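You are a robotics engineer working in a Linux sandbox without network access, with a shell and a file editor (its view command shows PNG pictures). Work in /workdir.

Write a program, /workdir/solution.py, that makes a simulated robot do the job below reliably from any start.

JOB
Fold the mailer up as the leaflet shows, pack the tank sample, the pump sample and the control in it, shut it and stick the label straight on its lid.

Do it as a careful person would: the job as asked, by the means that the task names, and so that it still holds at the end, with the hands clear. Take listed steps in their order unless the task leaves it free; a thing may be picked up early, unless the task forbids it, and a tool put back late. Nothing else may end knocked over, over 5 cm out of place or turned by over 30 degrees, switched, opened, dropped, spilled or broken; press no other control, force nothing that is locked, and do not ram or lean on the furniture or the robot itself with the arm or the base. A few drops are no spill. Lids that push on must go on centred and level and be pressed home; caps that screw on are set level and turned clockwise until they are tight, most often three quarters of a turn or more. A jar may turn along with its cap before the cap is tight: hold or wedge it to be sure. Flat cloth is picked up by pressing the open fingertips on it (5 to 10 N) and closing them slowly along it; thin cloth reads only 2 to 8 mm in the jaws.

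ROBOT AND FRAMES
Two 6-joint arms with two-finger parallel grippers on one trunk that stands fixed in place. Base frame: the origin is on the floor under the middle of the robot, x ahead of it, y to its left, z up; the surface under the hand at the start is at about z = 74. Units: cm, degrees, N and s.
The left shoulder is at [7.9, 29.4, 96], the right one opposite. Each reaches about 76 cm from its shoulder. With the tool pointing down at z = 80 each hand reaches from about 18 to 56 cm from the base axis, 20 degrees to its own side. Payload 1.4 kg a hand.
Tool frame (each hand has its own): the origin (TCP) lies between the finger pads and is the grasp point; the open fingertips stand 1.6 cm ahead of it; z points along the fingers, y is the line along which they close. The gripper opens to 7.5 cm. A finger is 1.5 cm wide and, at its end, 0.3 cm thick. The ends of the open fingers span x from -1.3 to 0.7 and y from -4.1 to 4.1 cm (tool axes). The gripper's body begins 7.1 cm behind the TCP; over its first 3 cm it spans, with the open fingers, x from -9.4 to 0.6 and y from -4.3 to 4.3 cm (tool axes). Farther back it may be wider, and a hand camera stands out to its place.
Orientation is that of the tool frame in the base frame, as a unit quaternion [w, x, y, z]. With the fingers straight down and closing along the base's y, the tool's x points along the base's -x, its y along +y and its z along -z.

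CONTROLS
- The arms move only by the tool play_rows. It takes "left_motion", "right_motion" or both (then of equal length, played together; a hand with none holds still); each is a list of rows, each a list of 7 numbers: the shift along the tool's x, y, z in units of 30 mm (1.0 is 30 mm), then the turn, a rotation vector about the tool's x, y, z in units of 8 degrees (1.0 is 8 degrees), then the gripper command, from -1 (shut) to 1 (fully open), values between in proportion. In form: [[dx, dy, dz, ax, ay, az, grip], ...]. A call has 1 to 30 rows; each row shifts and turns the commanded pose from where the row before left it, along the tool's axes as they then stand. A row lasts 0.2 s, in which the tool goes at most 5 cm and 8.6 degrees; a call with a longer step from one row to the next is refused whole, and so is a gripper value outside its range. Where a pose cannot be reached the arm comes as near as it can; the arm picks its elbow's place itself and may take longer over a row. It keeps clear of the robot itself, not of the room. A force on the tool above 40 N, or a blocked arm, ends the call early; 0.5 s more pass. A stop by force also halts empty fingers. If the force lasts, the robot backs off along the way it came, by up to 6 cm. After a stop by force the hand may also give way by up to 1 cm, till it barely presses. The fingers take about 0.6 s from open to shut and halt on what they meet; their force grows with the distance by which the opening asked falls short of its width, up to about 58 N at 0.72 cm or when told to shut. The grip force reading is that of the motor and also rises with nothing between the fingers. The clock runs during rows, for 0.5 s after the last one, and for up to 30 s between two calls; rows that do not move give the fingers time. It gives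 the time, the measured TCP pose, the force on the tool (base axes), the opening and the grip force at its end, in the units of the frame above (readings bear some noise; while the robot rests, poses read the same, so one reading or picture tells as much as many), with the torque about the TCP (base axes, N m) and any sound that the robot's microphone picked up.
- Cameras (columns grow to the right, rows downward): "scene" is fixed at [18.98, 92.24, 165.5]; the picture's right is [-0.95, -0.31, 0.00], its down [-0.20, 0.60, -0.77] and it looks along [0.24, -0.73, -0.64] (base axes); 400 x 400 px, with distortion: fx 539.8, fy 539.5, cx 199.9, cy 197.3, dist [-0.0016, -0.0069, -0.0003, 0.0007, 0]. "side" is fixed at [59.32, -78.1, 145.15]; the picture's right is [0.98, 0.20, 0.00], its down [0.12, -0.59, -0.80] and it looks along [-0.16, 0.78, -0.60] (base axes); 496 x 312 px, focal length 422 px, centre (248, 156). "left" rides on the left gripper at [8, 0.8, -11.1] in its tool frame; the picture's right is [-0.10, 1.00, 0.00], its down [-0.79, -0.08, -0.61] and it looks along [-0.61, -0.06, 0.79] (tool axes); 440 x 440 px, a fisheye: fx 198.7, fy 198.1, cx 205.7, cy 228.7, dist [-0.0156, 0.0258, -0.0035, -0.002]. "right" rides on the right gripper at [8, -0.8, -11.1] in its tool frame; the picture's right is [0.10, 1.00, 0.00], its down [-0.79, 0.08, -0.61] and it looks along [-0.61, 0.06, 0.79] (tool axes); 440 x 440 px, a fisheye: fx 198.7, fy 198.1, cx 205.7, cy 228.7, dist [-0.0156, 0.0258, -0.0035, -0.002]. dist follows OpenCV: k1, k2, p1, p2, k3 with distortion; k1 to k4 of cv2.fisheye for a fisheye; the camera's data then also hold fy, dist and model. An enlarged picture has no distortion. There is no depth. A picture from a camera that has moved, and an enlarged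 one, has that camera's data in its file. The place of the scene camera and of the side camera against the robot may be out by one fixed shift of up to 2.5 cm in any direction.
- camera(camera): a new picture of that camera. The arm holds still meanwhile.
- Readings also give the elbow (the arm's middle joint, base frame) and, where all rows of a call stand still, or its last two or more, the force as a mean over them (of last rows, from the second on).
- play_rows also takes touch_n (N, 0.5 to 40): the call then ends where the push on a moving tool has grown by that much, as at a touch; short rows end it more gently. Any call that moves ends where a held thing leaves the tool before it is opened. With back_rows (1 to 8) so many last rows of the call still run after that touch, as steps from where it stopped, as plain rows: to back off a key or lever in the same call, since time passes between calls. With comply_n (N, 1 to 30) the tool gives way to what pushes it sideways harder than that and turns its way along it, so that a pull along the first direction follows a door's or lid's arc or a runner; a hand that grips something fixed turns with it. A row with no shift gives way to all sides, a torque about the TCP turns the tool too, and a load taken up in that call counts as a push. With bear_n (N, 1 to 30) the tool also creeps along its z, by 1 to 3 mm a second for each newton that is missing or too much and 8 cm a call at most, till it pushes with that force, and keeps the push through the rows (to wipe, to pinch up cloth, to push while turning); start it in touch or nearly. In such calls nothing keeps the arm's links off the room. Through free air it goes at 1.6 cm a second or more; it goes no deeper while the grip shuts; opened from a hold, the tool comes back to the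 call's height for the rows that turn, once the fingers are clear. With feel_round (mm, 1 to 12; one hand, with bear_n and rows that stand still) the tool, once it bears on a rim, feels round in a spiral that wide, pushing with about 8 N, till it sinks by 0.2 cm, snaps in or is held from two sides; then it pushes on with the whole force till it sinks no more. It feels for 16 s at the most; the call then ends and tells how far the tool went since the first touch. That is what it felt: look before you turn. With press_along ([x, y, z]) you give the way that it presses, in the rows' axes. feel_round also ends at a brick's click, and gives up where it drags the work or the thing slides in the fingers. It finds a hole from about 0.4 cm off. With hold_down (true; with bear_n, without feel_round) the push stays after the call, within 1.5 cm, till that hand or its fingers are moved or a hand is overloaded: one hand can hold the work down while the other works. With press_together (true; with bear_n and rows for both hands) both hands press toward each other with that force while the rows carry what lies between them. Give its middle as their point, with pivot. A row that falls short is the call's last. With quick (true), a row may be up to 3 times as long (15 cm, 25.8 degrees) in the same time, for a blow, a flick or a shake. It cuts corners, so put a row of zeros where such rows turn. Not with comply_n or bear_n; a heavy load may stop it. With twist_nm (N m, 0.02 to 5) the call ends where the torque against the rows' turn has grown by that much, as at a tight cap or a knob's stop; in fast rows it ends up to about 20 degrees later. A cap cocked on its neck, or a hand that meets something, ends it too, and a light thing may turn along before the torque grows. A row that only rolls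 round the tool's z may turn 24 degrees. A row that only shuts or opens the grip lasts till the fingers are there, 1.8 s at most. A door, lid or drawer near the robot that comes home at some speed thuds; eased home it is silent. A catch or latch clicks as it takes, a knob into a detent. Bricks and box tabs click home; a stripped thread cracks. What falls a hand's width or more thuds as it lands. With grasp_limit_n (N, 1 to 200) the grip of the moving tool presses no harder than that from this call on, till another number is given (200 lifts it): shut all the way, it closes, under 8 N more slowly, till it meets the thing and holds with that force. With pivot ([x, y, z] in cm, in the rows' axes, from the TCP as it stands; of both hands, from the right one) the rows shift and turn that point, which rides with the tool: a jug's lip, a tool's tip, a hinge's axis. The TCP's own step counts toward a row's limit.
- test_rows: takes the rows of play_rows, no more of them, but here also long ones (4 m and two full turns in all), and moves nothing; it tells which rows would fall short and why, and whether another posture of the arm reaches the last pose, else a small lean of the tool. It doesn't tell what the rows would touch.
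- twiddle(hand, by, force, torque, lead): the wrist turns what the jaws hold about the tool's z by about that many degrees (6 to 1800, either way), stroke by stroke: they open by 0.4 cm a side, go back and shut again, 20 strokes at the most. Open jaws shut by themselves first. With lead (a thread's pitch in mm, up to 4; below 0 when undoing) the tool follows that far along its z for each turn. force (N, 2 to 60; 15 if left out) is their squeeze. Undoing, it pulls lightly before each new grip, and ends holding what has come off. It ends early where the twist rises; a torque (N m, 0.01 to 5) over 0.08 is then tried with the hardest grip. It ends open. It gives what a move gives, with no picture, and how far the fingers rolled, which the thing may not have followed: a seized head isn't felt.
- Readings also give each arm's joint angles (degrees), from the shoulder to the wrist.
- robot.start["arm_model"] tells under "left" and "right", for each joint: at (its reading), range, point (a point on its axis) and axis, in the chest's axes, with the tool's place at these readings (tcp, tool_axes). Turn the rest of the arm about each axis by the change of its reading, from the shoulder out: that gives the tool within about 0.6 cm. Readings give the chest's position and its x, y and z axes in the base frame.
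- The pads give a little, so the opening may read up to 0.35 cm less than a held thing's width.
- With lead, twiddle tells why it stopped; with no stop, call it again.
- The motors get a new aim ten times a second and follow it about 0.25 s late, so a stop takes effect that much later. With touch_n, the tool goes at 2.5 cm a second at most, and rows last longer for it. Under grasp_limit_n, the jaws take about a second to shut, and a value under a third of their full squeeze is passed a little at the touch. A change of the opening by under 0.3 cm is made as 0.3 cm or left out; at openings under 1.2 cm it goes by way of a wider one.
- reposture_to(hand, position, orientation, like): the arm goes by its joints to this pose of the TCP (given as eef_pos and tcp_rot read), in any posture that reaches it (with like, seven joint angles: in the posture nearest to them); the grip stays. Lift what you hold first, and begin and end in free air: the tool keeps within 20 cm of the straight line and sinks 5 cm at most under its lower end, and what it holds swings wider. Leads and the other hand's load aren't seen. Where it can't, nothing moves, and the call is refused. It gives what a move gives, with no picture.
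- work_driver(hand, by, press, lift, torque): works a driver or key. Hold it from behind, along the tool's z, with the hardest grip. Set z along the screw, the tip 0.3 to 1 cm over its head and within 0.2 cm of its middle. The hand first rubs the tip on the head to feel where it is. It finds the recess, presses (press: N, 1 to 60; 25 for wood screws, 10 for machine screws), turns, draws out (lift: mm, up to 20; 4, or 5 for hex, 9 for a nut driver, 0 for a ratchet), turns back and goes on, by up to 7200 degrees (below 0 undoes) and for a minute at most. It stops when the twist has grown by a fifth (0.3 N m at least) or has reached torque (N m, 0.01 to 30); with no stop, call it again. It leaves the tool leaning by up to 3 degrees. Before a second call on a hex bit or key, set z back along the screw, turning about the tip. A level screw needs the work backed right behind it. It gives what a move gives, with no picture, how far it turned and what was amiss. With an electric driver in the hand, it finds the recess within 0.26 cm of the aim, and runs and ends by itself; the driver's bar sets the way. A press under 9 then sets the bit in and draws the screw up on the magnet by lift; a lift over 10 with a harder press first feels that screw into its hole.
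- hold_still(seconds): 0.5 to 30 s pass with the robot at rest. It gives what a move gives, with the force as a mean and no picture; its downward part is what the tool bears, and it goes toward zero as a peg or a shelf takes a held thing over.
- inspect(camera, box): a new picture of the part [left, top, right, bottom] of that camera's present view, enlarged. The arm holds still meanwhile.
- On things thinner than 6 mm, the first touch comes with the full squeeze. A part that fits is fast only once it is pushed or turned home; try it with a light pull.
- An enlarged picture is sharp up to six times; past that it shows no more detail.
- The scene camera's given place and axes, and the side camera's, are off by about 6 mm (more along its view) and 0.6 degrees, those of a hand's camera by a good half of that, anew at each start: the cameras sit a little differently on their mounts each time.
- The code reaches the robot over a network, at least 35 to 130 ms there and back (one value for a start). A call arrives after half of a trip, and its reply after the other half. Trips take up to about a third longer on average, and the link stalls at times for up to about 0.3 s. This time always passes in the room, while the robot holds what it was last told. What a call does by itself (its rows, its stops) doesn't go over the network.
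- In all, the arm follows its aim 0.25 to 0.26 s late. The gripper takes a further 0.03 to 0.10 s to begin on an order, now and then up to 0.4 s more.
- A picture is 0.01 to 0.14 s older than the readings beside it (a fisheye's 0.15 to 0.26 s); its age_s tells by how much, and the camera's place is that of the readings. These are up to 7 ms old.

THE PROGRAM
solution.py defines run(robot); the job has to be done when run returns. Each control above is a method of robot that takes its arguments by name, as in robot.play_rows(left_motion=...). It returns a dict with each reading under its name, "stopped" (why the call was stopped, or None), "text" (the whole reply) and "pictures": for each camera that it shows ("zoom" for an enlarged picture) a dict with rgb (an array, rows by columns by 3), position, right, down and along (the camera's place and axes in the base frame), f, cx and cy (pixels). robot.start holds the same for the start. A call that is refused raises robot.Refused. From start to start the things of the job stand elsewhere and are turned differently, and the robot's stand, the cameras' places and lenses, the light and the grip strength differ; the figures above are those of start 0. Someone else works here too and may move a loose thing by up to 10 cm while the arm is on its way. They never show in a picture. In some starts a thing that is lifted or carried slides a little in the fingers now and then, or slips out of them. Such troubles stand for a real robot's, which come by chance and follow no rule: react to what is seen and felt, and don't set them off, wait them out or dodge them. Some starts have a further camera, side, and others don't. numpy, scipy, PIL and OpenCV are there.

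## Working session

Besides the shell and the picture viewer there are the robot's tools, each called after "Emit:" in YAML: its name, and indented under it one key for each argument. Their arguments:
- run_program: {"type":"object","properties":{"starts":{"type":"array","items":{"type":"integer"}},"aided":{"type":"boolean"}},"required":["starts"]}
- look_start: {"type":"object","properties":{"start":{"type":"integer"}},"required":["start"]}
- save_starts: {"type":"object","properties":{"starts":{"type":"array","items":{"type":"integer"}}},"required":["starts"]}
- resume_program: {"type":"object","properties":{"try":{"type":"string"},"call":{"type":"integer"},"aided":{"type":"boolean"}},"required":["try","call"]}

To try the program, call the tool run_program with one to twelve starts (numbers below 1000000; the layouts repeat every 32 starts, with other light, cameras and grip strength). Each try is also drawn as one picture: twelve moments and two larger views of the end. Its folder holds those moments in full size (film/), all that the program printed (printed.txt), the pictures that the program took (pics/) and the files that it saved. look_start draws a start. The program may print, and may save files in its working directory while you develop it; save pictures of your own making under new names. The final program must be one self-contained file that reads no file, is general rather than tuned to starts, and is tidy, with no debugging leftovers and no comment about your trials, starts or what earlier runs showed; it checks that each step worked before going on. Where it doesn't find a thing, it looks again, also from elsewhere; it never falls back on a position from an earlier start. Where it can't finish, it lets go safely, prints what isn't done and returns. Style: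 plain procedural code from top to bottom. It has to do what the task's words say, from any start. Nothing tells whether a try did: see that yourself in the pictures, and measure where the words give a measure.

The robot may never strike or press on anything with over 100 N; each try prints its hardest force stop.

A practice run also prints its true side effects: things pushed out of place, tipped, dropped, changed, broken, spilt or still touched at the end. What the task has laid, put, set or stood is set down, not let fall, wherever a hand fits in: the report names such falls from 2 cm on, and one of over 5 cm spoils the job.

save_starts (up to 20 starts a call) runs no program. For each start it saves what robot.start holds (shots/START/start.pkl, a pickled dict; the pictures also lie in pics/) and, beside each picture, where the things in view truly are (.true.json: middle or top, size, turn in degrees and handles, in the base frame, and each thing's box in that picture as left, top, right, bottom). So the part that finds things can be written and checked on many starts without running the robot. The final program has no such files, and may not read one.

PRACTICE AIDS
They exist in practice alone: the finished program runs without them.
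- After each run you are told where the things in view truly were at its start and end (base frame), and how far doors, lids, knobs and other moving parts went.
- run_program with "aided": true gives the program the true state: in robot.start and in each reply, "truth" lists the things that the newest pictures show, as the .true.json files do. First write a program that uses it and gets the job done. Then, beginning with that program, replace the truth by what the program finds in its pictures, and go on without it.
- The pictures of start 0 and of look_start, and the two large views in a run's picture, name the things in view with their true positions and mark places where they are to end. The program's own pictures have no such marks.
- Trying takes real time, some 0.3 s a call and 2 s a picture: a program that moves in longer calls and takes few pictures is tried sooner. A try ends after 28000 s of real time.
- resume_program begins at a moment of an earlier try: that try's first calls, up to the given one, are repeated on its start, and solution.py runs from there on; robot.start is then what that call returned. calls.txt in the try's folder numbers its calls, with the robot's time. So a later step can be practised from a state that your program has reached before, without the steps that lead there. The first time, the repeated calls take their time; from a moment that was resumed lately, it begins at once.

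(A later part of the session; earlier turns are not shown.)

Emit:
run_program:
  starts: [96,98,103,106,109,110,114,115,117,118,119,127]
  aided: true

```text
start 96: the program ran to its end; ended at 615 s after 354 calls; force stops 0; side effects: none; picture: runs/121_start96/film.png
truly, at the start (base frame, cm): mailer middle [38.9, -0.7, 74.1], turned -102.0 degrees; tank sample middle [42.1, 31.9, 75.7], turned -121.0 degrees; mailer inside top [39.3, -0.8, 74.3], turned -102.0 degrees; pump sample middle [55.2, 18.7, 75.7], turned -37.0 degrees; control middle [60.1, 28.1, 75.7], turned -14.0 degrees; label middle [55.5, -27.7, 81.5], turned -85.0 degrees; mailer left inner wall middle [42.7, 17.0, 74.1], turned to -0.0 degrees (shut 90.0, open 0.0); mailer left wall top middle [42.0, 13.9, 74.1], turned to -0.0 degrees (shut 90.0, open 0.0); mailer left front ear middle [33.4, 11.4, 74.1], turned to -0.0 degrees (shut 90.0, open 0.0); mailer left outer wall middle [41.3, 10.8, 74.1], turned to -0.0 degrees (shut 90.0, open 0.0); mailer left back ear middle [48.9, 8.1, 74.1], turned to 0.0 degrees (shut 90.0, open 0.0); mailer right inner wall middle [35.1, -18.4, 74.1], turned to -0.0 degrees (shut 90.0, open 0.0); mailer front wall middle [31.0, 1.0, 74.1], turned to 0.0 degrees (shut 90.0, open 0.0); white lead middle [38.4, 49.0, 74.2]; mailer right wall top middle [35.8, -15.4, 74.1], turned to -0.0 degrees (shut 90.0, open 0.0); white plug middle [50.4, 46.8, 74.6], turned -90.0 degrees
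truly, at the end (base frame, cm): mailer middle [39.2, 3.2, 74.1], turned -83.0 degrees; tank sample middle [50.5, 32.3, 75.7], turned -180.0 degrees; mailer inside top [39.6, 3.3, 74.3], turned -83.0 degrees; pump sample middle [50.8, 26.1, 75.7], turned -36.0 degrees; control middle [60.1, 28.1, 75.7], turned -14.0 degrees; label middle [55.5, -27.7, 81.5], turned -85.0 degrees; white lead middle [38.4, 49.0, 74.2]; red lead middle [38.4, 61.0, 74.2]
truly, parts that move: mailer left inner wall turns from 90 (shut) to 0 (open) degrees: -0 at the start, -0.1 to -0 on the way, -0.1 at the end; mailer left wall top turns from 90 (shut) to 0 (open) degrees: -0 at the start, -0 to 0.5 on the way, 0.1 at the end; mailer left front ear turns from 90 (shut) to 0 (open) degrees: -0 at the start, -0.6 to 0.1 on the way, -0.5 at the end; mailer left outer wall turns from 90 (shut) to 0 (open) degrees: -0 at the start, -0 to 2.1 on the way, 0.6 at the end; mailer left back ear turns from 90 (shut) to 0 (open) degrees: 0 at the start, -14.7 to 11.4 on the way, 1.2 at the end; mailer right inner wall turns from 90 (shut) to 0 (open) degrees: -0 at the start, -0 to 124 on the way, 74.2 at the end; mailer front wall turns from 90 (shut) to 0 (open) degrees: 0 at the start, 0 to 134.7 on the way, 64.7 at the end; mailer right wall top turns from 90 (shut) to 0 (open) degrees: -0 at the start, -0 to 67 on the way, 35.2 at the end
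fold_right_side TROUBLE 273 fold_right_side the right side wall did not click home
fold_right_side TROUBLE 312 fold_right_side the right side wall did not click home
fold_right_side TROUBLE 345 fold_right_side the right side wall did not click home

start 98: the program ran to its end; ended at 529 s after 298 calls; force stops 0; side effects: none; picture: runs/121_start98/film.png
truly, at the start (base frame, cm): mailer middle [37.7, -2.3, 74.1], turned -110.0 degrees; tank sample middle [53.2, 17.0, 75.7], turned -116.0 degrees; mailer inside top [38.1, -2.4, 74.3], turned -110.0 degrees; pump sample middle [63.0, 26.7, 75.7], turned 57.0 degrees; control middle [51.3, 31.8, 75.7], turned 22.0 degrees; label middle [49.5, -28.3, 81.5], turned -109.0 degrees; red lead middle [38.4, 56.0, 74.2]; white lead middle [38.4, 44.0, 74.2]; mailer right front ear middle [26.6, -9.7, 74.1], turned to -0.0 degrees (shut 90.0, open 0.0); mailer right outer wall middle [33.7, -13.3, 74.1], turned to -0.0 degrees (shut 90.0, open 0.0); mailer right wall top middle [32.6, -16.4, 74.1], turned to -0.0 degrees (shut 90.0, open 0.0); mailer front wall middle [30.2, 0.4, 74.1], turned to 0.0 degrees (shut 90.0, open 0.0); mailer right inner wall middle [31.5, -19.3, 74.1], turned to -0.0 degrees (shut 90.0, open 0.0); red plug middle [50.4, 53.8, 74.6], turned -90.0 degrees; red plug middle [50.4, 58.2, 74.6], turned -90.0 degrees; white plug middle [50.4, 46.2, 74.6], turned -90.0 degrees
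truly, at the end (base frame, cm): mailer middle [39.6, 4.1, 74.1], turned -81.0 degrees; tank sample middle [65.2, 18.5, 75.7], turned -114.0 degrees; mailer inside top [40.0, 4.1, 74.3], turned -81.0 degrees; pump sample middle [63.0, 26.7, 75.7], turned 57.0 degrees; control middle [51.3, 31.8, 75.7], turned 22.0 degrees; label middle [49.5, -28.3, 81.5], turned -109.0 degrees; red lead middle [38.4, 56.0, 74.2]; white lead middle [38.4, 44.0, 74.2]; mailer left inner wall middle [36.8, 22.0, 74.2], turned to -0.1 degrees (shut 90.0, open 0.0)
truly, parts that move: mailer right front ear turns from 90 (shut) to 0 (open) degrees: -0 at the start, -7.3 to 141.1 on the way, 81.4 at the end; mailer right outer wall turns from 90 (shut) to 0 (open) degrees: -0 at the start, -0 to 91.6 on the way, 51.3 at the end; mailer right wall top turns from 90 (shut) to 0 (open) degrees: -0 at the start, -0 to 73.5 on the way, 34.3 at the end; mailer front wall turns from 90 (shut) to 0 (open) degrees: 0 at the start, 0 to 135 on the way, 78.3 at the end; mailer right inner wall turns from 90 (shut) to 0 (open) degrees: -0 at the start, -0 to 121 on the way, 71.9 at the end; mailer left front ear turns from 90 (shut) to 0 (open) degrees: -0 at the start, -0.9 to 0.1 on the way, -0.8 at the end; mailer left inner wall turns from 90 (shut) to 0 (open) degrees: -0 at the start, -0.1 to -0 on the way, -0.1 at the end; mailer left wall top turns from 90 (shut) to 0 (open) degrees: -0 at the start, -0 to 0.4 on the way, 0.1 at the end
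fold_right_side TROUBLE 222 fold_right_side the right side wall did not click home
fold_right_side TROUBLE 258 fold_right_side the right side wall did not click home
fold_right_side TROUBLE 289 fold_right_side the right side wall did not click home

start 103: the program ran to its end; ended at 910 s after 554 calls; force stops 1, the hardest at 40 N; side effects: none; picture: runs/121_start103/film.png
truly, at the start (base frame, cm): mailer middle [37.3, 1.8, 74.1], turned -120.0 degrees; tank sample middle [33.3, 22.5, 75.7], turned 46.0 degrees; mailer inside top [37.6, 1.6, 74.3], turned -120.0 degrees; pump sample middle [46.0, 29.9, 75.7], turned -178.0 degrees; control middle [53.8, 23.5, 75.7], turned -12.0 degrees; label middle [51.4, -35.1, 81.5], turned -54.0 degrees; mailer right outer wall middle [31.4, -8.4, 74.1], turned to -0.0 degrees (shut 90.0, open 0.0); mailer right wall top middle [29.8, -11.2, 74.1], turned to -0.0 degrees (shut 90.0, open 0.0); mailer right inner wall middle [28.3, -14.0, 74.1], turned to 0.0 degrees (shut 90.0, open 0.0); mailer right front ear middle [25.1, -3.6, 74.1], turned to -0.0 degrees (shut 90.0, open 0.0); mailer right back ear middle [38.8, -11.5, 74.1], turned to 0.0 degrees (shut 90.0, open 0.0); mailer front wall middle [30.3, 5.8, 74.1], turned to 0.0 degrees (shut 90.0, open 0.0); mailer back wall middle [44.3, -2.2, 74.1], turned to -0.0 degrees (shut 90.0, open 0.0); mailer right lid wing middle [46.3, -14.7, 74.1], turned to 0.0 degrees (shut 90.0, open 0.0); mailer left front ear middle [35.8, 15.0, 74.1], turned to -0.0 degrees (shut 90.0, open 0.0); mailer lid middle [51.1, -6.2, 74.1], turned to -0.0 degrees (shut 90.0, open 0.0)
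truly, at the end (base frame, cm): mailer middle [38.5, -2.7, 74.1], turned -90.0 degrees; tank sample middle [37.6, -7.1, 76.0], turned -107.0 degrees; mailer inside top [38.9, -2.7, 74.3], turned -90.0 degrees; pump sample middle [38.0, -2.2, 76.0], turned 100.0 degrees; control middle [38.1, 2.0, 76.0], turned -95.0 degrees; label middle [39.0, -4.5, 79.9], turned -91.0 degrees; red lead middle [38.4, 56.0, 74.2]; white lead middle [38.4, 44.0, 74.2]
truly, parts that move: mailer right outer wall turns from 90 (shut) to 0 (open) degrees: -0 at the start, -0.3 to 90.5 on the way, 89.5 at the end; mailer right wall top turns from 90 (shut) to 0 (open) degrees: -0 at the start, -0 to 93.6 on the way, 84.1 at the end; mailer right inner wall turns from 90 (shut) to 0 (open) degrees: 0 at the start, -0.1 to 109 on the way, 95.2 at the end; mailer right front ear turns from 90 (shut) to 0 (open) degrees: -0 at the start, -23.2 to 141.9 on the way, 89.4 at the end; mailer right back ear turns from 90 (shut) to 0 (open) degrees: 0 at the start, 0 to 134.2 on the way, 89.5 at the end; mailer front wall turns from 90 (shut) to 0 (open) degrees: 0 at the start, 0 to 146.7 on the way, 89.3 at the end; mailer back wall turns from 90 (shut) to 0 (open) degrees: -0 at the start, -0.6 to 129.2 on the way, 91.1 at the end; mailer right lid wing turns from 90 (shut) to 0 (open) degrees: 0 at the start, -0.3 to 155.8 on the way, 91.1 at the end
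lift_front_wall TROUBLE 92 pry_front_wall the left hand was stopped (stopped in row 11 (left hand): the force on the tool passed its limit at 40 N (the 
stick_label == end call 554 t=910 wall=2216

start 106: the program ran to its end; ended at 880 s after 566 calls; force stops 0; side effects: none; picture: runs/121_start106/film.png
truly, at the start (base frame, cm): mailer middle [35.7, -7.1, 74.1], turned -107.0 degrees; tank sample middle [33.3, 16.2, 75.7], turned 51.0 degrees; mailer inside top [36.1, -7.2, 74.3], turned -107.0 degrees; pump sample middle [48.4, 17.1, 75.7], turned -146.0 degrees; control middle [40.2, 19.1, 75.7], turned 20.0 degrees; label middle [53.4, -41.6, 81.5], turned -89.0 degrees; mailer right outer wall middle [32.3, -18.3, 74.1], turned to -0.0 degrees (shut 90.0, open 0.0); mailer left front ear middle [31.4, 5.5, 74.1], turned to -0.0 degrees (shut 90.0, open 0.0); mailer right front ear middle [25.0, -15.0, 74.1], turned to -0.0 degrees (shut 90.0, open 0.0); mailer front wall middle [28.1, -4.7, 74.1], turned to 0.0 degrees (shut 90.0, open 0.0); mailer right wall top middle [31.3, -21.4, 74.1], turned to -0.0 degrees (shut 90.0, open 0.0); mailer left wall top middle [40.2, 7.2, 74.1], turned to -0.0 degrees (shut 90.0, open 0.0); mailer left inner wall middle [41.1, 10.3, 74.1], turned to -0.0 degrees (shut 90.0, open 0.0); mailer left outer wall middle [39.2, 4.2, 74.1], turned to -0.0 degrees (shut 90.0, open 0.0); mailer right back ear middle [40.1, -19.7, 74.1], turned to 0.0 degrees (shut 90.0, open 0.0); mailer back wall middle [43.4, -9.5, 74.1], turned to -0.0 degrees (shut 90.0, open 0.0)
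truly, at the end (base frame, cm): mailer middle [39.9, -1.1, 74.1], turned -92.0 degrees; tank sample middle [39.3, -5.5, 76.0], turned -29.0 degrees; mailer inside top [40.3, -1.1, 74.3], turned -92.0 degrees; pump sample middle [39.4, -1.2, 76.0], turned 131.0 degrees; control middle [39.9, 3.6, 76.0], turned -57.0 degrees; label middle [40.0, -2.8, 79.9], turned -92.0 degrees; white lead middle [38.4, 39.0, 74.2]; red lead middle [38.4, 51.0, 74.2]; white plug middle [50.4, 41.2, 74.6], turned -90.0 degrees; white plug middle [50.4, 36.8, 74.6], turned -90.0 degrees; red plug middle [50.4, 48.8, 74.6], turned -90.0 degrees; red plug middle [50.4, 53.2, 74.6], turned -90.0 degrees; mailer left wall top middle [40.1, 7.4, 80.0], turned to 85.2 degrees (shut 90.0, open 0.0); mailer left front ear middle [37.2, 7.5, 76.9], turned to 89.4 degrees (shut 90.0, open 0.0); mailer left outer wall middle [40.1, 7.8, 77.1], turned to 89.5 degrees (shut 90.0, open 0.0); mailer left inner wall middle [40.1, 7.0, 77.2], turned to 94.1 degrees (shut 90.0, open 0.0)
truly, parts that move: mailer right outer wall turns from 90 (shut) to 0 (open) degrees: -0 at the start, -0 to 90.7 on the way, 89.6 at the end; mailer left front ear turns from 90 (shut) to 0 (open) degrees: -0 at the start, -24.2 to 149.5 on the way, 89.4 at the end; mailer right front ear turns from 90 (shut) to 0 (open) degrees: -0 at the start, -24.2 to 147 on the way, 89.4 at the end; mailer front wall turns from 90 (shut) to 0 (open) degrees: 0 at the start, 0 to 147 on the way, 89.3 at the end; mailer right wall top turns from 90 (shut) to 0 (open) degrees: -0 at the start, -0 to 90.1 on the way, 81.2 at the end; mailer left wall top turns from 90 (shut) to 0 (open) degrees: -0 at the start, -0 to 98.6 on the way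, 85.2 at the end; mailer left inner wall turns from 90 (shut) to 0 (open) degrees: -0 at the start, -0 to 101.8 on the way, 94.1 at the end; mailer left outer wall turns from 90 (shut) to 0 (open) degrees: -0 at the start, -0 to 90.4 on the way, 89.5 at the end
stick_label == end call 566 t=880 wall=2262

start 109: the program ran to its end; ended at 614 s after 390 calls; force stops 1, the hardest at 40 N; side effects: none; picture: runs/121_start109/film.png
truly, at the start (base frame, cm): mailer middle [47.1, -5.6, 74.1], turned -121.0 degrees; tank sample middle [70.3, 22.2, 75.7], turned -74.0 degrees; mailer inside top [47.4, -5.8, 74.3], turned -121.0 degrees; pump sample middle [47.4, 22.3, 75.7], turned -173.0 degrees; control middle [55.3, 30.2, 75.7], turned -146.0 degrees; label middle [59.3, -32.0, 81.5], turned -95.0 degrees; mailer right front ear middle [34.8, -10.8, 74.1], turned to -0.0 degrees (shut 90.0, open 0.0); mailer right wall top middle [39.4, -18.5, 74.1], turned to -0.0 degrees (shut 90.0, open 0.0); mailer right inner wall middle [37.8, -21.2, 74.1], turned to -0.0 degrees (shut 90.0, open 0.0); mailer right outer wall middle [41.1, -15.7, 74.1], turned to -0.0 degrees (shut 90.0, open 0.0); white lead middle [43.4, 49.0, 74.2]; red lead middle [43.4, 61.0, 74.2]; mailer front wall middle [40.2, -1.5, 74.1], turned to 0.0 degrees (shut 90.0, open 0.0); mailer right back ear middle [48.4, -18.9, 74.1], turned to 0.0 degrees (shut 90.0, open 0.0); mailer back wall middle [54.0, -9.7, 74.1], turned to -0.0 degrees (shut 90.0, open 0.0); white plug middle [55.4, 51.2, 74.6], turned -90.0 degrees
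truly, at the end (base frame, cm): mailer middle [37.4, 0.7, 74.1], turned -79.0 degrees; tank sample middle [70.3, 22.2, 75.7], turned -74.0 degrees; mailer inside top [37.8, 0.8, 74.3], turned -79.0 degrees; pump sample middle [47.4, 22.3, 75.7], turned -173.0 degrees; control middle [55.3, 30.2, 75.7], turned -146.0 degrees; label middle [59.3, -32.0, 81.5], turned -95.0 degrees; white lead middle [43.4, 49.0, 74.2]; red lead middle [43.4, 61.0, 74.2]; mailer left inner wall middle [34.0, 18.5, 74.2], turned to 0.1 degrees (shut 90.0, open 0.0)
truly, parts that move: mailer right front ear turns from 90 (shut) to 0 (open) degrees: -0 at the start, -9.5 to 98 on the way, 64.3 at the end; mailer right wall top turns from 90 (shut) to 0 (open) degrees: -0 at the start, -0 to 69.2 on the way, 34.1 at the end; mailer right inner wall turns from 90 (shut) to 0 (open) degrees: -0 at the start, -0.1 to 124.2 on the way, 74 at the end; mailer right outer wall turns from 90 (shut) to 0 (open) degrees: -0 at the start, -6.5 to 92.4 on the way, 46.9 at the end; mailer front wall turns from 90 (shut) to 0 (open) degrees: 0 at the start, 0 to 136.7 on the way, 64 at the end; mailer right back ear turns from 90 (shut) to 0 (open) degrees: 0 at the start, 0 to 137.2 on the way, 82.4 at the end; mailer back wall turns from 90 (shut) to 0 (open) degrees: -0 at the start, -1.6 to 128 on the way, 70.8 at the end; mailer left front ear turns from 90 (shut) to 0 (open) degrees: -0 at the start, -2.7 to 0.1 on the way, -0.9 at the end
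lift_front_wall TROUBLE 88 pry_front_wall the right hand was stopped (stopped in row 12 (right hand): the force on the tool passed its limit at 40 N (th
fold_right_side TROUBLE 303 fold_right_side the right side wall did not click home
fold_right_side TROUBLE 343 fold_right_side the right side wall did not click home
fold_right_side TROUBLE 381 fold_right_side the right side wall did not click home

start 110: the program ran to its end; ended at 1706 s after 1094 calls; force stops 3, the hardest at 40 N; side effects: none; picture: runs/121_start110/film.png
truly, at the start (base frame, cm): mailer middle [51.2, 4.2, 74.1], turned 103.0 degrees; tank sample middle [65.4, 19.6, 75.7], turned -145.0 degrees; mailer inside top [50.8, 4.1, 74.3], turned 103.0 degrees; pump sample middle [49.3, 33.0, 75.7], turned -36.0 degrees; control middle [36.1, 22.5, 75.7], turned -6.0 degrees; label middle [38.0, -27.8, 81.5], turned -77.0 degrees; mailer right back ear middle [41.1, 12.9, 74.1], turned to 0.0 degrees (shut 90.0, open 0.0); mailer right lid wing middle [33.4, 10.2, 74.1], turned to 0.0 degrees (shut 90.0, open 0.0); mailer right inner wall middle [47.1, 21.9, 74.1], turned to -0.0 degrees (shut 90.0, open 0.0); mailer right wall top middle [47.8, 18.8, 74.1], turned to -0.0 degrees (shut 90.0, open 0.0); mailer right outer wall middle [48.5, 15.7, 74.1], turned to -0.0 degrees (shut 90.0, open 0.0); mailer tuck flap middle [28.3, -1.0, 74.1], turned to 0.0 degrees (shut 90.0, open 0.0); mailer lid middle [35.6, 0.6, 74.1], turned to -0.0 degrees (shut 90.0, open 0.0); mailer left lid wing middle [37.8, -8.9, 74.1], turned to 0.0 degrees (shut 90.0, open 0.0); mailer back wall middle [43.3, 2.4, 74.1], turned to -0.0 degrees (shut 90.0, open 0.0); mailer right front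 ear middle [56.5, 16.5, 74.1], turned to -0.0 degrees (shut 90.0, open 0.0)
truly, at the end (base frame, cm): mailer middle [40.9, -1.6, 74.1], turned -91.0 degrees; tank sample middle [40.0, -5.7, 76.0], turned 135.0 degrees; pump sample middle [40.1, -1.5, 76.0], turned -123.0 degrees; control middle [40.2, 2.8, 76.0], turned -86.0 degrees; label middle [40.8, -3.1, 79.9], turned -91.0 degrees; white lead middle [38.4, 54.0, 74.2]; white plug middle [50.4, 51.8, 74.6], turned -90.0 degrees; white plug middle [50.4, 56.2, 74.6], turned -90.0 degrees; red lead middle [38.4, 66.0, 74.2]; mailer left wall top middle [41.0, 7.0, 80.0], turned to 85.1 degrees (shut 90.0, open 0.0); red plug middle [50.4, 63.8, 74.6], turned -90.0 degrees; mailer left outer wall middle [41.0, 7.3, 77.1], turned to 89.5 degrees (shut 90.0, open 0.0); mailer left inner wall middle [41.0, 6.6, 77.2], turned to 94.1 degrees (shut 90.0, open 0.0); mailer left lid wing middle [41.1, 5.7, 77.7], turned to 103.1 degrees (shut 90.0, open 0.0); label feeder middle [42.3, -26.8, 77.7], turned -77.0 degrees; red plug middle [50.4, 68.2, 74.6], turned -90.0 degrees
truly, parts that move: mailer right back ear turns from 90 (shut) to 0 (open) degrees: 0 at the start, 0 to 139.7 on the way, 89.4 at the end; mailer right lid wing turns from 90 (shut) to 0 (open) degrees: 0 at the start, -0.2 to 151.8 on the way, 89 at the end; mailer right inner wall turns from 90 (shut) to 0 (open) degrees: -0 at the start, -0 to 107.1 on the way, 97.9 at the end; mailer right wall top turns from 90 (shut) to 0 (open) degrees: -0 at the start, -0.2 to 91 on the way, 81.3 at the end; mailer right outer wall turns from 90 (shut) to 0 (open) degrees: -0 at the start, -0.2 to 90.5 on the way, 89.6 at the end; mailer tuck flap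 turns from 90 (shut) to 0 (open) degrees: 0 at the start, -6.1 to 115.8 on the way, 88 at the end; mailer lid turns from 90 (shut) to 0 (open) degrees: -0 at the start, -2.4 to 91.5 on the way, 91.5 at the end; mailer left lid wing turns from 90 (shut) to 0 (open) degrees: 0 at the start, -2.3 to 172 on the way, 103.1 at the end
lift_front_wall TROUBLE 61 lift_front_wall the left hand was stopped (stopped in row 5 (left hand): the held thing left the tool; the commanded pose is n
lift_front_wall TROUBLE 425 lift_front_wall the front wall does not come up
lift_front_wall TROUBLE 497 pry_front_wall the left hand was stopped (stopped in row 3 (left hand): the force on the tool passed its limit at 40 N (the r
lift_front_wall TROUBLE 570 pry_front_wall the left hand was stopped (stopped in row 3 (left hand): the force on the tool passed its limit at 40 N (the r
lift_front_wall TROUBLE 603 pry_front_wall the left hand was stopped (stopped in row 3 (left hand): the force on the tool passed its limit at 40 N (the r
stick_label == end call 1094 t=1706 wall=3716

start 114: the program ran to its end; ended at 960 s after 584 calls; force stops 1, the hardest at 40 N; side effects: none; picture: runs/121_start114/film.png
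truly, at the start (base frame, cm): mailer middle [38.6, 3.6, 74.1], turned -80.0 degrees; tank sample middle [37.8, 40.4, 75.7], turned -107.0 degrees; mailer inside top [39.0, 3.7, 74.3], turned -80.0 degrees; pump sample middle [56.9, 30.1, 75.7], turned 73.0 degrees; control middle [26.8, 34.5, 75.7], turned 94.0 degrees; label middle [49.7, -20.7, 81.5], turned -106.0 degrees; mailer left inner wall middle [35.5, 21.5, 74.1], turned to -0.0 degrees (shut 90.0, open 0.0); mailer left wall top middle [36.0, 18.4, 74.1], turned to -0.0 degrees (shut 90.0, open 0.0); mailer left outer wall middle [36.6, 15.2, 74.1], turned to -0.0 degrees (shut 90.0, open 0.0); mailer left front ear middle [28.9, 12.9, 74.1], turned to -0.0 degrees (shut 90.0, open 0.0); mailer left back ear middle [44.5, 15.5, 74.1], turned to 0.0 degrees (shut 90.0, open 0.0); mailer left lid wing middle [52.6, 16.0, 74.1], turned to 0.0 degrees (shut 90.0, open 0.0); mailer front wall middle [30.7, 2.3, 74.1], turned to 0.0 degrees (shut 90.0, open 0.0); mailer back wall middle [46.5, 5.0, 74.1], turned to -0.0 degrees (shut 90.0, open 0.0); mailer lid middle [54.3, 6.3, 74.1], turned to -0.0 degrees (shut 90.0, open 0.0); label feeder middle [53.9, -21.9, 77.7], turned -106.0 degrees
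truly, at the end (base frame, cm): mailer middle [40.9, -0.6, 74.1], turned -84.0 degrees; tank sample middle [40.9, -4.9, 76.0], turned -178.0 degrees; mailer inside top [41.3, -0.5, 74.3], turned -84.0 degrees; pump sample middle [40.0, -0.3, 76.0], turned 1.0 degrees; label middle [41.3, -2.2, 79.9], turned -84.0 degrees; white lead middle [33.4, 59.0, 74.2]; white plug middle [45.4, 56.8, 74.6], turned -90.0 degrees; white plug middle [45.4, 61.2, 74.6], turned -90.0 degrees; mailer left wall top middle [40.0, 7.9, 80.0], turned to 81.4 degrees (shut 90.0, open 0.0); red lead middle [33.4, 71.0, 74.2]; mailer left outer wall middle [40.0, 8.2, 77.1], turned to 89.6 degrees (shut 90.0, open 0.0); mailer left inner wall middle [40.1, 7.5, 77.2], turned to 97.9 degrees (shut 90.0, open 0.0); mailer left lid wing middle [40.3, 6.6, 77.7], turned to 103.1 degrees (shut 90.0, open 0.0); mailer left back ear middle [42.9, 8.2, 76.9], turned to 89.5 degrees (shut 90.0, open 0.0); red plug middle [45.4, 68.8, 74.6], turned -90.0 degrees
truly, parts that move: mailer left inner wall turns from 90 (shut) to 0 (open) degrees: -0 at the start, -0 to 112.2 on the way, 97.9 at the end; mailer left wall top turns from 90 (shut) to 0 (open) degrees: -0 at the start, -0.1 to 98.4 on the way, 81.4 at the end; mailer left outer wall turns from 90 (shut) to 0 (open) degrees: -0 at the start, -0 to 90.4 on the way, 89.6 at the end; mailer left front ear turns from 90 (shut) to 0 (open) degrees: -0 at the start, -26.7 to 147.8 on the way, 89.4 at the end; mailer left back ear turns from 90 (shut) to 0 (open) degrees: 0 at the start, -3 to 141 on the way, 89.5 at the end; mailer left lid wing turns from 90 (shut) to 0 (open) degrees: 0 at the start, -0.9 to 172 on the way, 103.1 at the end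; mailer front wall turns from 90 (shut) to 0 (open) degrees: 0 at the start, 0 to 147.9 on the way, 89.3 at the end; mailer back wall turns from 90 (shut) to 0 (open) degrees: -0 at the start, -0.9 to 127.8 on the way, 91.1 at the end
lift_front_wall TROUBLE 96 pry_front_wall the left hand was stopped (stopped in row 12 (left hand): the force on the tool passed its limit at 40 N (the 
fold_right_side TROUBLE 235 fold_right_side the right side wall did not click home
stick_label == end call 583 t=960 wall=2466

start 115: the program ran to its end; ended at 784 s after 523 calls; force stops 0; side effects: none; picture: runs/121_start115/film.png
truly, at the start (base frame, cm): mailer middle [41.7, 11.8, 74.1], turned -86.0 degrees; tank sample middle [40.5, 40.3, 75.7], turned 20.0 degrees; mailer inside top [42.1, 11.8, 74.3], turned -86.0 degrees; pump sample middle [62.9, 40.2, 75.7], turned 179.0 degrees; control middle [68.8, 27.4, 75.7], turned 73.0 degrees; label middle [43.5, -22.2, 81.5], turned -102.0 degrees; mailer left front ear middle [33.0, 21.9, 74.1], turned to -0.0 degrees (shut 90.0, open 0.0); mailer left inner wall middle [40.3, 29.9, 74.1], turned to -0.0 degrees (shut 90.0, open 0.0); mailer left wall top middle [40.5, 26.8, 74.1], turned to -0.0 degrees (shut 90.0, open 0.0); mailer left outer wall middle [40.8, 23.5, 74.1], turned to -0.0 degrees (shut 90.0, open 0.0); mailer right front ear middle [34.6, 0.5, 74.1], turned to -0.0 degrees (shut 90.0, open 0.0); mailer front wall middle [33.7, 11.2, 74.1], turned to 0.0 degrees (shut 90.0, open 0.0); mailer right outer wall middle [42.6, 0.1, 74.1], turned to -0.0 degrees (shut 90.0, open 0.0); mailer left back ear middle [48.7, 23.1, 74.1], turned to 0.0 degrees (shut 90.0, open 0.0);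 mailer right wall top middle [42.8, -3.1, 74.1], turned to -0.0 degrees (shut 90.0, open 0.0); mailer right inner wall middle [43.1, -6.3, 74.1], turned to -0.0 degrees (shut 90.0, open 0.0)
truly, at the end (base frame, cm): mailer middle [39.8, -0.4, 74.1], turned -81.0 degrees; tank sample middle [39.7, -4.9, 76.0], turned -52.0 degrees; pump sample middle [39.2, -0.5, 76.0], turned 110.0 degrees; control middle [38.5, 4.0, 76.0], turned 0.0 degrees; label middle [40.3, -2.1, 79.9], turned -81.0 degrees; label feeder middle [47.7, -23.1, 77.7], turned -102.0 degrees; white lead middle [43.4, 59.0, 74.2]; mailer right wall top middle [41.2, -8.8, 80.0], turned to 83.4 degrees (shut 90.0, open 0.0); mailer right outer wall middle [41.3, -9.1, 77.1], turned to 89.6 degrees (shut 90.0, open 0.0); mailer right inner wall middle [41.2, -8.4, 77.2], turned to 95.9 degrees (shut 90.0, open 0.0); mailer right lid wing middle [41.2, -8.0, 77.6], turned to 90.2 degrees (shut 90.0, open 0.0); red lead middle [43.4, 71.0, 74.2]; white plug middle [55.4, 56.8, 74.6], turned -90.0 degrees; mailer front wall middle [34.7, -1.2, 77.0], turned to 89.3 degrees (shut 90.0, open 0.0); mailer tuck flap middle [35.0, -1.2, 76.9], turned to 88.0 degrees (shut 90.0, open 0.0)
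truly, parts that move: mailer left front ear turns from 90 (shut) to 0 (open) degrees: -0 at the start, -13.6 to 152.1 on the way, 89.4 at the end; mailer left inner wall turns from 90 (shut) to 0 (open) degrees: -0 at the start, -0 to 107.7 on the way, 97.2 at the end; mailer left wall top turns from 90 (shut) to 0 (open) degrees: -0 at the start, -0 to 98.8 on the way, 82 at the end; mailer left outer wall turns from 90 (shut) to 0 (open) degrees: -0 at the start, -0 to 90.4 on the way, 89.6 at the end; mailer right front ear turns from 90 (shut) to 0 (open) degrees: -0 at the start, -13.6 to 145.3 on the way, 89.4 at the end; mailer front wall turns from 90 (shut) to 0 (open) degrees: 0 at the start, 0 to 143 on the way, 89.3 at the end; mailer right outer wall turns from 90 (shut) to 0 (open) degrees: -0 at the start, -0 to 90.5 on the way, 89.6 at the end; mailer left back ear turns from 90 (shut) to 0 (open) degrees: 0 at the start, -4.9 to 143.2 on the way, 89.5 at the end
stick_label == end call 522 t=784 wall=2159

start 117: the program ran to its end; ended at 595 s after 357 calls; force stops 0; side effects: tank sample was let fall 2 cm into its place; picture: runs/121_start117/film.png
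truly, at the start (base frame, cm): mailer middle [48.2, 7.9, 74.1], turned 140.0 degrees; tank sample middle [47.3, 39.2, 75.7], turned 32.0 degrees; mailer inside top [47.9, 7.6, 74.3], turned 140.0 degrees; pump sample middle [63.9, 26.1, 75.7], turned 95.0 degrees; control middle [37.2, 34.9, 75.7], turned 149.0 degrees; label middle [40.7, -23.8, 81.5], turned -76.0 degrees; mailer right lid wing middle [30.4, 1.8, 74.1], turned to 0.0 degrees (shut 90.0, open 0.0); mailer right inner wall middle [34.2, 19.4, 74.1], turned to -0.0 degrees (shut 90.0, open 0.0); mailer right wall top middle [36.6, 17.4, 74.1], turned to -0.0 degrees (shut 90.0, open 0.0); mailer tuck flap middle [33.2, -10.2, 74.1], turned to -0.0 degrees (shut 90.0, open 0.0); mailer right front ear middle [44.9, 20.8, 74.1], turned to -0.0 degrees (shut 90.0, open 0.0); mailer lid middle [38.0, -4.4, 74.1], turned to -0.0 degrees (shut 90.0, open 0.0); mailer right outer wall middle [39.1, 15.3, 74.1], turned to -0.0 degrees (shut 90.0, open 0.0); mailer right back ear middle [34.9, 8.6, 74.1], turned to 0.0 degrees (shut 90.0, open 0.0); mailer back wall middle [43.0, 1.6, 74.1], turned to -0.0 degrees (shut 90.0, open 0.0); mailer left lid wing middle [45.6, -10.7, 74.1], turned to 0.0 degrees (shut 90.0, open 0.0)
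truly, at the end (base frame, cm): mailer middle [41.2, 7.2, 74.2], turned -39.0 degrees; tank sample middle [66.9, 24.2, 75.7], turned 4.0 degrees; mailer inside top [41.4, 7.5, 74.3], turned -39.0 degrees; pump sample middle [56.3, 35.8, 75.7], turned 95.0 degrees; control middle [63.2, 37.9, 75.7], turned 149.0 degrees; label middle [40.8, -23.8, 81.5], turned -76.0 degrees; white lead middle [38.4, 54.0, 74.2]; mailer left inner wall middle [27.0, 18.5, 74.3], turned to 1.0 degrees (shut 90.0, open 0.0); mailer left lid wing middle [43.4, 25.8, 74.2], turned to 1.3 degrees (shut 90.0, open 0.0); mailer left back ear middle [37.7, 20.1, 74.2], turned to 1.2 degrees (shut 90.0, open 0.0); mailer left wall top middle [29.4, 16.5, 74.2], turned to 0.8 degrees (shut 90.0, open 0.0); white plug middle [50.4, 51.8, 74.6], turned -90.0 degrees; mailer left outer wall middle [32.0, 14.5, 74.2], turned to -0.2 degrees (shut 90.0, open 0.0); red lead middle [38.4, 66.0, 74.2]; white plug middle [50.4, 56.2, 74.6], turned -90.0 degrees; mailer left front ear middle [28.7, 8.8, 76.6], turned to 0.4 degrees (shut 90.0, open 0.0)
truly, parts that move: mailer right lid wing turns from 90 (shut) to 0 (open) degrees: 0 at the start, 0 to 0.4 on the way, 0.4 at the end; mailer right inner wall turns from 90 (shut) to 0 (open) degrees: -0 at the start, -0.1 to 1.6 on the way, 1.3 at the end; mailer right wall top turns from 90 (shut) to 0 (open) degrees: -0 at the start, -0 to 2 on the way, 1.3 at the end; mailer tuck flap turns from 90 (shut) to 0 (open) degrees: -0 at the start, -0 to 0.3 on the way, 0.3 at the end; mailer right front ear turns from 90 (shut) to 0 (open) degrees: -0 at the start, -0.2 to 0.3 on the way, -0.2 at the end; mailer lid turns from 90 (shut) to 0 (open) degrees: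 -0 at the start, -2.5 to 0.3 on the way, -0.7 at the end; mailer right outer wall turns from 90 (shut) to 0 (open) degrees: -0 at the start, -0.6 to 2.7 on the way, 0.7 at the end; mailer right back ear turns from 90 (shut) to 0 (open) degrees: 0 at the start, 0 to 1.1 on the way, 1.1 at the end
raise_back_wall TROUBLE 301 raise_back_wall the left hand missed the back wall
raise_back_wall TROUBLE 324 raise_back_wall the left hand missed the back wall
raise_back_wall TROUBLE 347 raise_back_wall the left hand missed the back wall

start 118: the program ran to its end; ended at 865 s after 533 calls; force stops 0; side effects: none; picture: runs/121_start118/film.png
truly, at the start (base frame, cm): mailer middle [32.1, 0.4, 74.1], turned -104.0 degrees; tank sample middle [42.9, 39.8, 75.7], turned -55.0 degrees; mailer inside top [32.5, 0.3, 74.3], turned -104.0 degrees; pump sample middle [60.7, 34.8, 75.7], turned 112.0 degrees; control middle [53.4, 31.9, 75.7], turned -163.0 degrees; label middle [46.9, -24.4, 81.5], turned -87.0 degrees; mailer right outer wall middle [29.2, -11.0, 74.1], turned to -0.0 degrees (shut 90.0, open 0.0); mailer right front ear middle [21.8, -8.0, 74.1], turned to -0.0 degrees (shut 90.0, open 0.0); mailer front wall middle [24.4, 2.4, 74.1], turned to 0.0 degrees (shut 90.0, open 0.0); white lead middle [33.4, 54.0, 74.2]; mailer right wall top middle [28.4, -14.1, 74.1], turned to -0.0 degrees (shut 90.0, open 0.0); red lead middle [33.4, 66.0, 74.2]; mailer right back ear middle [37.2, -11.9, 74.1], turned to 0.0 degrees (shut 90.0, open 0.0); mailer back wall middle [40.0, -1.6, 74.1], turned to -0.0 degrees (shut 90.0, open 0.0); mailer right inner wall middle [27.7, -17.2, 74.1], turned to -0.0 degrees (shut 90.0, open 0.0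); mailer left front ear middle [27.1, 12.8, 74.1], turned to -0.0 degrees (shut 90.0, open 0.0)
truly, at the end (base frame, cm): mailer middle [41.9, -1.2, 74.1], turned -90.0 degrees; tank sample middle [41.5, -5.4, 76.0], turned -135.0 degrees; mailer inside top [42.3, -1.2, 74.3], turned -90.0 degrees; pump sample middle [41.4, -0.6, 76.0], turned 33.0 degrees; control middle [41.2, 3.0, 76.0], turned 117.0 degrees; label middle [42.4, -3.2, 79.9], turned -88.0 degrees; white lead middle [33.4, 54.0, 74.2]; red lead middle [33.4, 66.0, 74.2]; label feeder middle [51.2, -24.2, 77.7], turned -87.0 degrees; mailer right wall top middle [42.0, -9.7, 80.0], turned to 90.3 degrees (shut 90.0, open 0.0); mailer right front ear middle [39.1, -9.8, 76.9], turned to 89.4 degrees (shut 90.0, open 0.0); mailer right outer wall middle [42.0, -10.1, 77.1], turned to 89.5 degrees (shut 90.0, open 0.0); mailer right inner wall middle [42.0, -9.4, 77.1], turned to 89.0 degrees (shut 90.0, open 0.0); mailer right lid wing middle [42.1, -8.9, 77.6], turned to 91.1 degrees (shut 90.0, open 0.0); white plug middle [45.4, 51.8, 74.6], turned -90.0 degrees; white plug middle [45.4, 56.2, 74.6], turned -90.0 degrees
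truly, parts that move: mailer right outer wall turns from 90 (shut) to 0 (open) degrees: -0 at the start, -0 to 90.4 on the way, 89.5 at the end; mailer right front ear turns from 90 (shut) to 0 (open) degrees: -0 at the start, -12.1 to 142 on the way, 89.4 at the end; mailer front wall turns from 90 (shut) to 0 (open) degrees: 0 at the start, 0 to 142.3 on the way, 89.3 at the end; mailer right wall top turns from 90 (shut) to 0 (open) degrees: -0 at the start, -0 to 93.7 on the way, 90.3 at the end; mailer right back ear turns from 90 (shut) to 0 (open) degrees: 0 at the start, 0 to 140 on the way, 89.4 at the end; mailer back wall turns from 90 (shut) to 0 (open) degrees: -0 at the start, -2.8 to 129.8 on the way, 91.1 at the end; mailer right inner wall turns from 90 (shut) to 0 (open) degrees: -0 at the start, -0.1 to 99.3 on the way, 89 at the end; mailer left front ear turns from 90 (shut) to 0 (open) degrees: -0 at the start, -12.1 to 146.5 on the way, 89.4 at the end
stick_label == end call 533 t=865 wall=2184

start 119: the program ran to its end; ended at 865 s after 558 calls; force stops 0; side effects: none; picture: runs/121_start119/film.png
truly, at the start (base frame, cm): mailer middle [38.3, 15.9, 74.1], turned -87.0 degrees; tank sample middle [40.0, 43.7, 75.7], turned 158.0 degrees; mailer inside top [38.7, 16.0, 74.3], turned -87.0 degrees; pump sample middle [51.2, 35.6, 75.7], turned -152.0 degrees; control middle [62.3, 35.5, 75.7], turned 77.0 degrees; label middle [44.0, -20.7, 81.5], turned -87.0 degrees; mailer right front ear middle [31.0, 4.7, 74.1], turned to -0.0 degrees (shut 90.0, open 0.0); mailer left front ear middle [29.7, 26.2, 74.1], turned to -0.0 degrees (shut 90.0, open 0.0); mailer right outer wall middle [39.0, 4.2,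 74.1], turned to -0.0 degrees (shut 90.0, open 0.0); mailer right wall top middle [39.2, 1.0, 74.1], turned to -0.0 degrees (shut 90.0, open 0.0); mailer left wall top middle [37.4, 30.9, 74.1], turned to -0.0 degrees (shut 90.0, open 0.0); mailer left inner wall middle [37.2, 34.0, 74.1], turned to -0.0 degrees (shut 90.0, open 0.0); mailer right inner wall middle [39.4, -2.2, 74.1], turned to -0.0 degrees (shut 90.0, open 0.0); mailer left outer wall middle [37.6, 27.7, 74.1], turned to -0.0 degrees (shut 90.0, open 0.0); mailer front wall middle [30.3, 15.5, 74.1], turned to 0.0 degrees (shut 90.0, open 0.0); mailer right back ear middle [46.8, 5.7, 74.1], turned to 0.0 degrees (shut 90.0, open 0.0)
truly, at the end (base frame, cm): mailer middle [38.9, -1.1, 74.1], turned -83.0 degrees; tank sample middle [38.6, -5.0, 76.0], turned 86.0 degrees; mailer inside top [39.3, -1.0, 74.3], turned -83.0 degrees; pump sample middle [38.1, -0.8, 76.0], turned 138.0 degrees; control middle [37.6, 3.4, 76.0], turned 3.0 degrees; label middle [39.3, -2.8, 79.9], turned -82.0 degrees; label feeder middle [48.3, -20.4, 77.7], turned -87.0 degrees; white lead middle [38.4, 59.0, 74.2]; mailer right wall top middle [40.0, -9.5, 80.0], turned to 86.1 degrees (shut 90.0, open 0.0); mailer right front ear middle [37.1, -9.9, 76.9], turned to 89.4 degrees (shut 90.0, open 0.0); mailer right outer wall middle [40.0, -9.8, 77.1], turned to 89.5 degrees (shut 90.0, open 0.0); mailer right inner wall middle [39.9, -9.1, 77.2], turned to 93.2 degrees (shut 90.0, open 0.0); mailer right lid wing middle [40.0, -8.7, 77.6], turned to 89.0 degrees (shut 90.0, open 0.0); mailer right back ear middle [42.8, -9.1, 76.9], turned to 89.5 degrees (shut 90.0, open 0.0); red lead middle [38.4, 71.0, 74.2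]; mailer front wall middle [33.7, -1.7, 77.0], turned to 89.3 degrees (shut 90.0, open 0.0)
truly, parts that move: mailer right front ear turns from 90 (shut) to 0 (open) degrees: -0 at the start, -69.8 to 146.2 on the way, 89.4 at the end; mailer left front ear turns from 90 (shut) to 0 (open) degrees: -0 at the start, -69.8 to 150 on the way, 89.4 at the end; mailer right outer wall turns from 90 (shut) to 0 (open) degrees: -0 at the start, -0 to 90.4 on the way, 89.5 at the end; mailer right wall top turns from 90 (shut) to 0 (open) degrees: -0 at the start, -0 to 93.3 on the way, 86.1 at the end; mailer left wall top turns from 90 (shut) to 0 (open) degrees: -0 at the start, -0 to 98.1 on the way, 85.8 at the end; mailer left inner wall turns from 90 (shut) to 0 (open) degrees: -0 at the start, -0 to 107.5 on the way, 93.5 at the end; mailer right inner wall turns from 90 (shut) to 0 (open) degrees: -0 at the start, -0 to 108.9 on the way, 93.2 at the end; mailer left outer wall turns from 90 (shut) to 0 (open) degrees: -0 at the start, -0 to 90.4 on the way, 89.5 at the end
stick_label == end call 558 t=865 wall=2278

start 127: the program ran to its end; ended at 842 s after 563 calls; force stops 0; side effects: none; picture: runs/121_start127/film.png
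truly, at the start (base frame, cm): mailer middle [46.7, 11.0, 74.1], turned -82.0 degrees; tank sample middle [50.8, 34.6, 75.7], turned -157.0 degrees; mailer inside top [47.1, 11.0, 74.3], turned -82.0 degrees; pump sample middle [44.9, 41.2, 75.7], turned 112.0 degrees; control middle [57.1, 46.4, 75.7], turned -44.0 degrees; label middle [62.7, -10.9, 81.5], turned -101.0 degrees; mailer right front ear middle [40.3, -0.8, 74.1], turned to -0.0 degrees (shut 90.0, open 0.0); mailer front wall middle [38.7, 9.9, 74.1], turned to 0.0 degrees (shut 90.0, open 0.0); mailer right outer wall middle [48.2, -0.7, 74.1], turned to -0.0 degrees (shut 90.0, open 0.0); mailer right wall top middle [48.7, -3.9, 74.1], turned to -0.0 degrees (shut 90.0, open 0.0); mailer left front ear middle [37.4, 20.5, 74.1], turned to -0.0 degrees (shut 90.0, open 0.0); mailer right inner wall middle [49.1, -7.0, 74.1], turned to -0.0 degrees (shut 90.0, open 0.0); mailer left outer wall middle [45.1, 22.6, 74.1], turned to -0.0 degrees (shut 90.0, open 0.0); mailer right back ear middle [55.9, 1.4, 74.1], turned to 0.0 degrees (shut 90.0, open 0.0); mailer back wall middle [54.7, 12.0, 74.1], turned to -0.0 degrees (shut 90.0, open 0.0); mailer left wall top middle [44.6, 25.8, 74.1], turned to -0.0 degrees (shut 90.0, open 0.0)
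truly, at the end (base frame, cm): mailer middle [41.4, -1.3, 74.1], turned -93.0 degrees; tank sample middle [40.5, -5.4, 76.0], turned 119.0 degrees; mailer inside top [41.8, -1.3, 74.3], turned -93.0 degrees; pump sample middle [41.0, -1.5, 76.0], turned 29.0 degrees; control middle [41.3, 3.0, 76.0], turned -120.0 degrees; label middle [41.6, -3.2, 79.9], turned -93.0 degrees; white lead middle [48.4, 59.0, 74.2]; mailer left wall top middle [41.8, 7.2, 80.0], turned to 81.7 degrees (shut 90.0, open 0.0); mailer left front ear middle [38.9, 7.4, 76.9], turned to 89.4 degrees (shut 90.0, open 0.0); mailer left outer wall middle [41.8, 7.6, 77.1], turned to 89.6 degrees (shut 90.0, open 0.0); mailer left inner wall middle [41.8, 6.9, 77.2], turned to 97.5 degrees (shut 90.0, open 0.0); mailer left lid wing middle [41.9, 5.9, 77.7], turned to 103.1 degrees (shut 90.0, open 0.0); mailer left back ear middle [44.7, 7.1, 76.9], turned to 89.5 degrees (shut 90.0, open 0.0)
truly, parts that move: mailer right front ear turns from 90 (shut) to 0 (open) degrees: -0 at the start, -25.4 to 142.4 on the way, 89.4 at the end; mailer front wall turns from 90 (shut) to 0 (open) degrees: 0 at the start, 0 to 147.5 on the way, 89.3 at the end; mailer right outer wall turns from 90 (shut) to 0 (open) degrees: -0 at the start, -0 to 90.5 on the way, 89.5 at the end; mailer right wall top turns from 90 (shut) to 0 (open) degrees: -0 at the start, -0 to 93.1 on the way, 83.9 at the end; mailer left front ear turns from 90 (shut) to 0 (open) degrees: -0 at the start, -25.4 to 148.7 on the way, 89.4 at the end; mailer right inner wall turns from 90 (shut) to 0 (open) degrees: -0 at the start, -0.1 to 110.2 on the way, 95.4 at the end; mailer left outer wall turns from 90 (shut) to 0 (open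) degrees: -0 at the start, -0.2 to 90.4 on the way, 89.6 at the end; mailer right back ear turns from 90 (shut) to 0 (open) degrees: 0 at the start, 0 to 130.5 on the way, 89.4 at the end
raise_back_wall TROUBLE 152 raise_back_wall the left hand missed the back wall
stick_label == end call 563 t=842 wall=2157
```

```bash
cd /workdir; for r in 96 98 109 114; do echo "--- $r"; awk '/^== 4/,/TROUBLE/' runs/121_start$r/log.txt | cut -c1-170; grep -m1 walls runs/121_start$r/log.txt | cut -c1-200;  grep -A1 '== 1' runs/121_start$r/log.txt | tail -0; grep -m1 '^   w' runs/121_start$r/log.txt; done
```

```text
--- 96
== 4 stand_front_wall call 140 t=254 wall=541
   #146 [40.6 4.1 -83] err [0.1 -0.1 -0.4]  
   #161 [41.8 3.7 -79] err [0.2 0.1 0]   fr=54(54) LfrE=0(1) LbkE=-4 RfrE=0(-1)
   #176 [42 3.7 -79] err [0 0.1 0.3]   fr=78(80) LfrE=-1(-0) RfrE=-1(-3)
== 5 fold_right_ears call 176 t=303 wall=695
   #182 [40.1 4.3 -86] err [0.2 0.1 -0.4]  
   #200 [39.3 5.8 -93] err [0 0.2 -0.2] q88/63  bk=84 LbkE=6 Lwing=4 RbkE=35(87) Rwing=10
   #207 [40.9 3.6 -80] err [0.1 0.1 -0.1] q88/73  LbkE=2
   #213 [40.5 3.8 -83] err [0.2 0.1 0.7]   ~bk=79 Lwing=0
   #228 [40.9 3.7 -81] err [0.1 0 0.6] q87/70  LbkE=-1 RbkE=82(87)
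   #235 [40.3 4.2 -85] err [0.3 0.1 0.1] q87/70 
   #249 [39.4 4.9 -91] err [0 0.1 -0.6] q82/63  LbkE=6 Lwing=4 ~RfrE=53(85)
== 6 fold_right_side call 249 t=413 wall=1053
   #255 [40.9 3.7 -81] err [0.1 0.1 0] q85/73  LbkE=3
   ! 264 stopped in row 19 (right hand): the held thing left the tool; the commanded pose is now the measured one
TROUBLE 273 fold_right_side the right side wall did not click home
   w[40.5 0 -85] p[36 0 -80] r[40.5 4 -85] l[40.5 -2 -90] l[40.5 0 -90] f[40.5 4 -85]
--- 98
== 4 stand_front_wall call 148 t=249 wall=552
   #153 [40.7 4.6 -84] err [0.6 0 -1.3]  
   #168 [41.7 4.3 -80] err [0.1 0 0.3]   fr=78(102) LfrE=-1(-5) LbkE=-4 RfrE=-1(-7)
== 5 fold_right_ears call 168 t=276 wall=643
   #174 [40.4 4.9 -86] err [0.1 -0.1 0] q89/72  bk=83
   #192 [40.5 4.7 -86] err [0.2 0 0.7] q86/71  RbkE=82(87)
   #207 [40.5 4.7 -85] err [0.1 0 -0.4]   ~RfrE=100(85)
== 6 fold_right_side call 207 t=346 wall=874
TROUBLE 222 fold_right_side the right side wall did not click home
   w[40.5 0 -90] p[36 0 -85] r[40.5 4 -85] l[40.5 -2 -95] l[40.5 0 -90] f[40.5 4 -85]
--- 109
== 4 stand_front_wall call 170 t=272 wall=611
   #176 [38.8 1.6 -79] err [0.6 0.1 -2.5]  
   #191 [40.3 1.1 -72] err [0.2 0.1 -0.1]   fr=79(87) LfrE=-1(4) LbkE=-8 Lwing=-4 RfrE=-1(-6)
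== 5 fold_right_ears call 191 t=300 wall=700
   #197 [38.1 1.8 -84] err [0.2 -0.1 0]   LbkE=-4
   #215 [36.4 3.3 -95] err [0.5 0.3 -0.1] q89/65  LbkE=9 Lwing=5 RbkE=1(-5)
   #222 [39.2 1.2 -76] err [0.9 0.2 -2.8] q87/63  bk=82 LbkE=5
   #239 [38.7 1.5 -79] err [0.9 0.1 -3.3] q88/72  LbkE=9 RbkE=40(87)
   #255 [39.7 1.1 -74] err [0.8 0.2 -2.9] q86/62  LbkE=3 Lwing=1 RbkE=78(87)
   #262 [38.2 1.5 -76] err [1 0.2 -4.1] q86/62  ~bk=79
   #276 [37.9 2.6 -82] err [0 0 -1]   bk=82 LbkE=10 Lwing=4 ~RfrE=41(85)
== 6 fold_right_side call 276 t=421 wall=1093
   #282 [39.4 1.5 -75] err [0.6 0.4 -3.3] q82/56  LbkE=6
   ! 290 stopped in row 10 (right hand): the held thing left the tool; the commanded pose is now the measured one
   ! 294 stopped in row 24 (right hand): the held thing left the tool; the commanded pose is now the measured one
TROUBLE 303 fold_right_side the right side wall did not click home
   w[38.25 -4 -85] p[36.75 -2 -75] r[38.25 2 -80] l[41.25 -2 -90] l[39.75 0 -90] f[38.25 2 -80]
--- 114
== 4 stand_front_wall call 136 t=255 wall=570
   #142 [39.8 10.2 -85] err [0.1 0 0.6]  
   #159 [40.3 9.9 -82] err [0.1 0.1 0.6]   fr=87(89) LfrE=-11(8) LbkE=-3 RfrE=-11(-11)
== 5 fold_right_ears call 159 t=284 wall=653
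   #177 [39.3 11.5 -90] err [0.2 0.1 0.4]   LbkE=7 Lwing=4 RbkE=35(87) Rwing=11
   #184 [40.3 9.8 -81] err [0.2 0.1 0.4] q93/73  ~bk=82 LbkE=4
   #199 [40.7 9.7 -79] err [0.2 0 0.7] q93/74  Lwing=1 RbkE=82(87)
   #206 [39.8 10.2 -84] err [0.1 0 0.3]   LbkE=1
   #220 [39.9 10.1 -84] err [0.1 0.2 0.7] q90/74  ~RfrE=108(85)
== 6 fold_right_side call 220 t=382 wall=968
TROUBLE 235 fold_right_side the right side wall did not click home
   w[39 4 -90] p[37.5 8 -80] r[40.5 10 -85] l[40.5 -2 -95] l[40.5 0 -85] f[40.5 10 -85]
```

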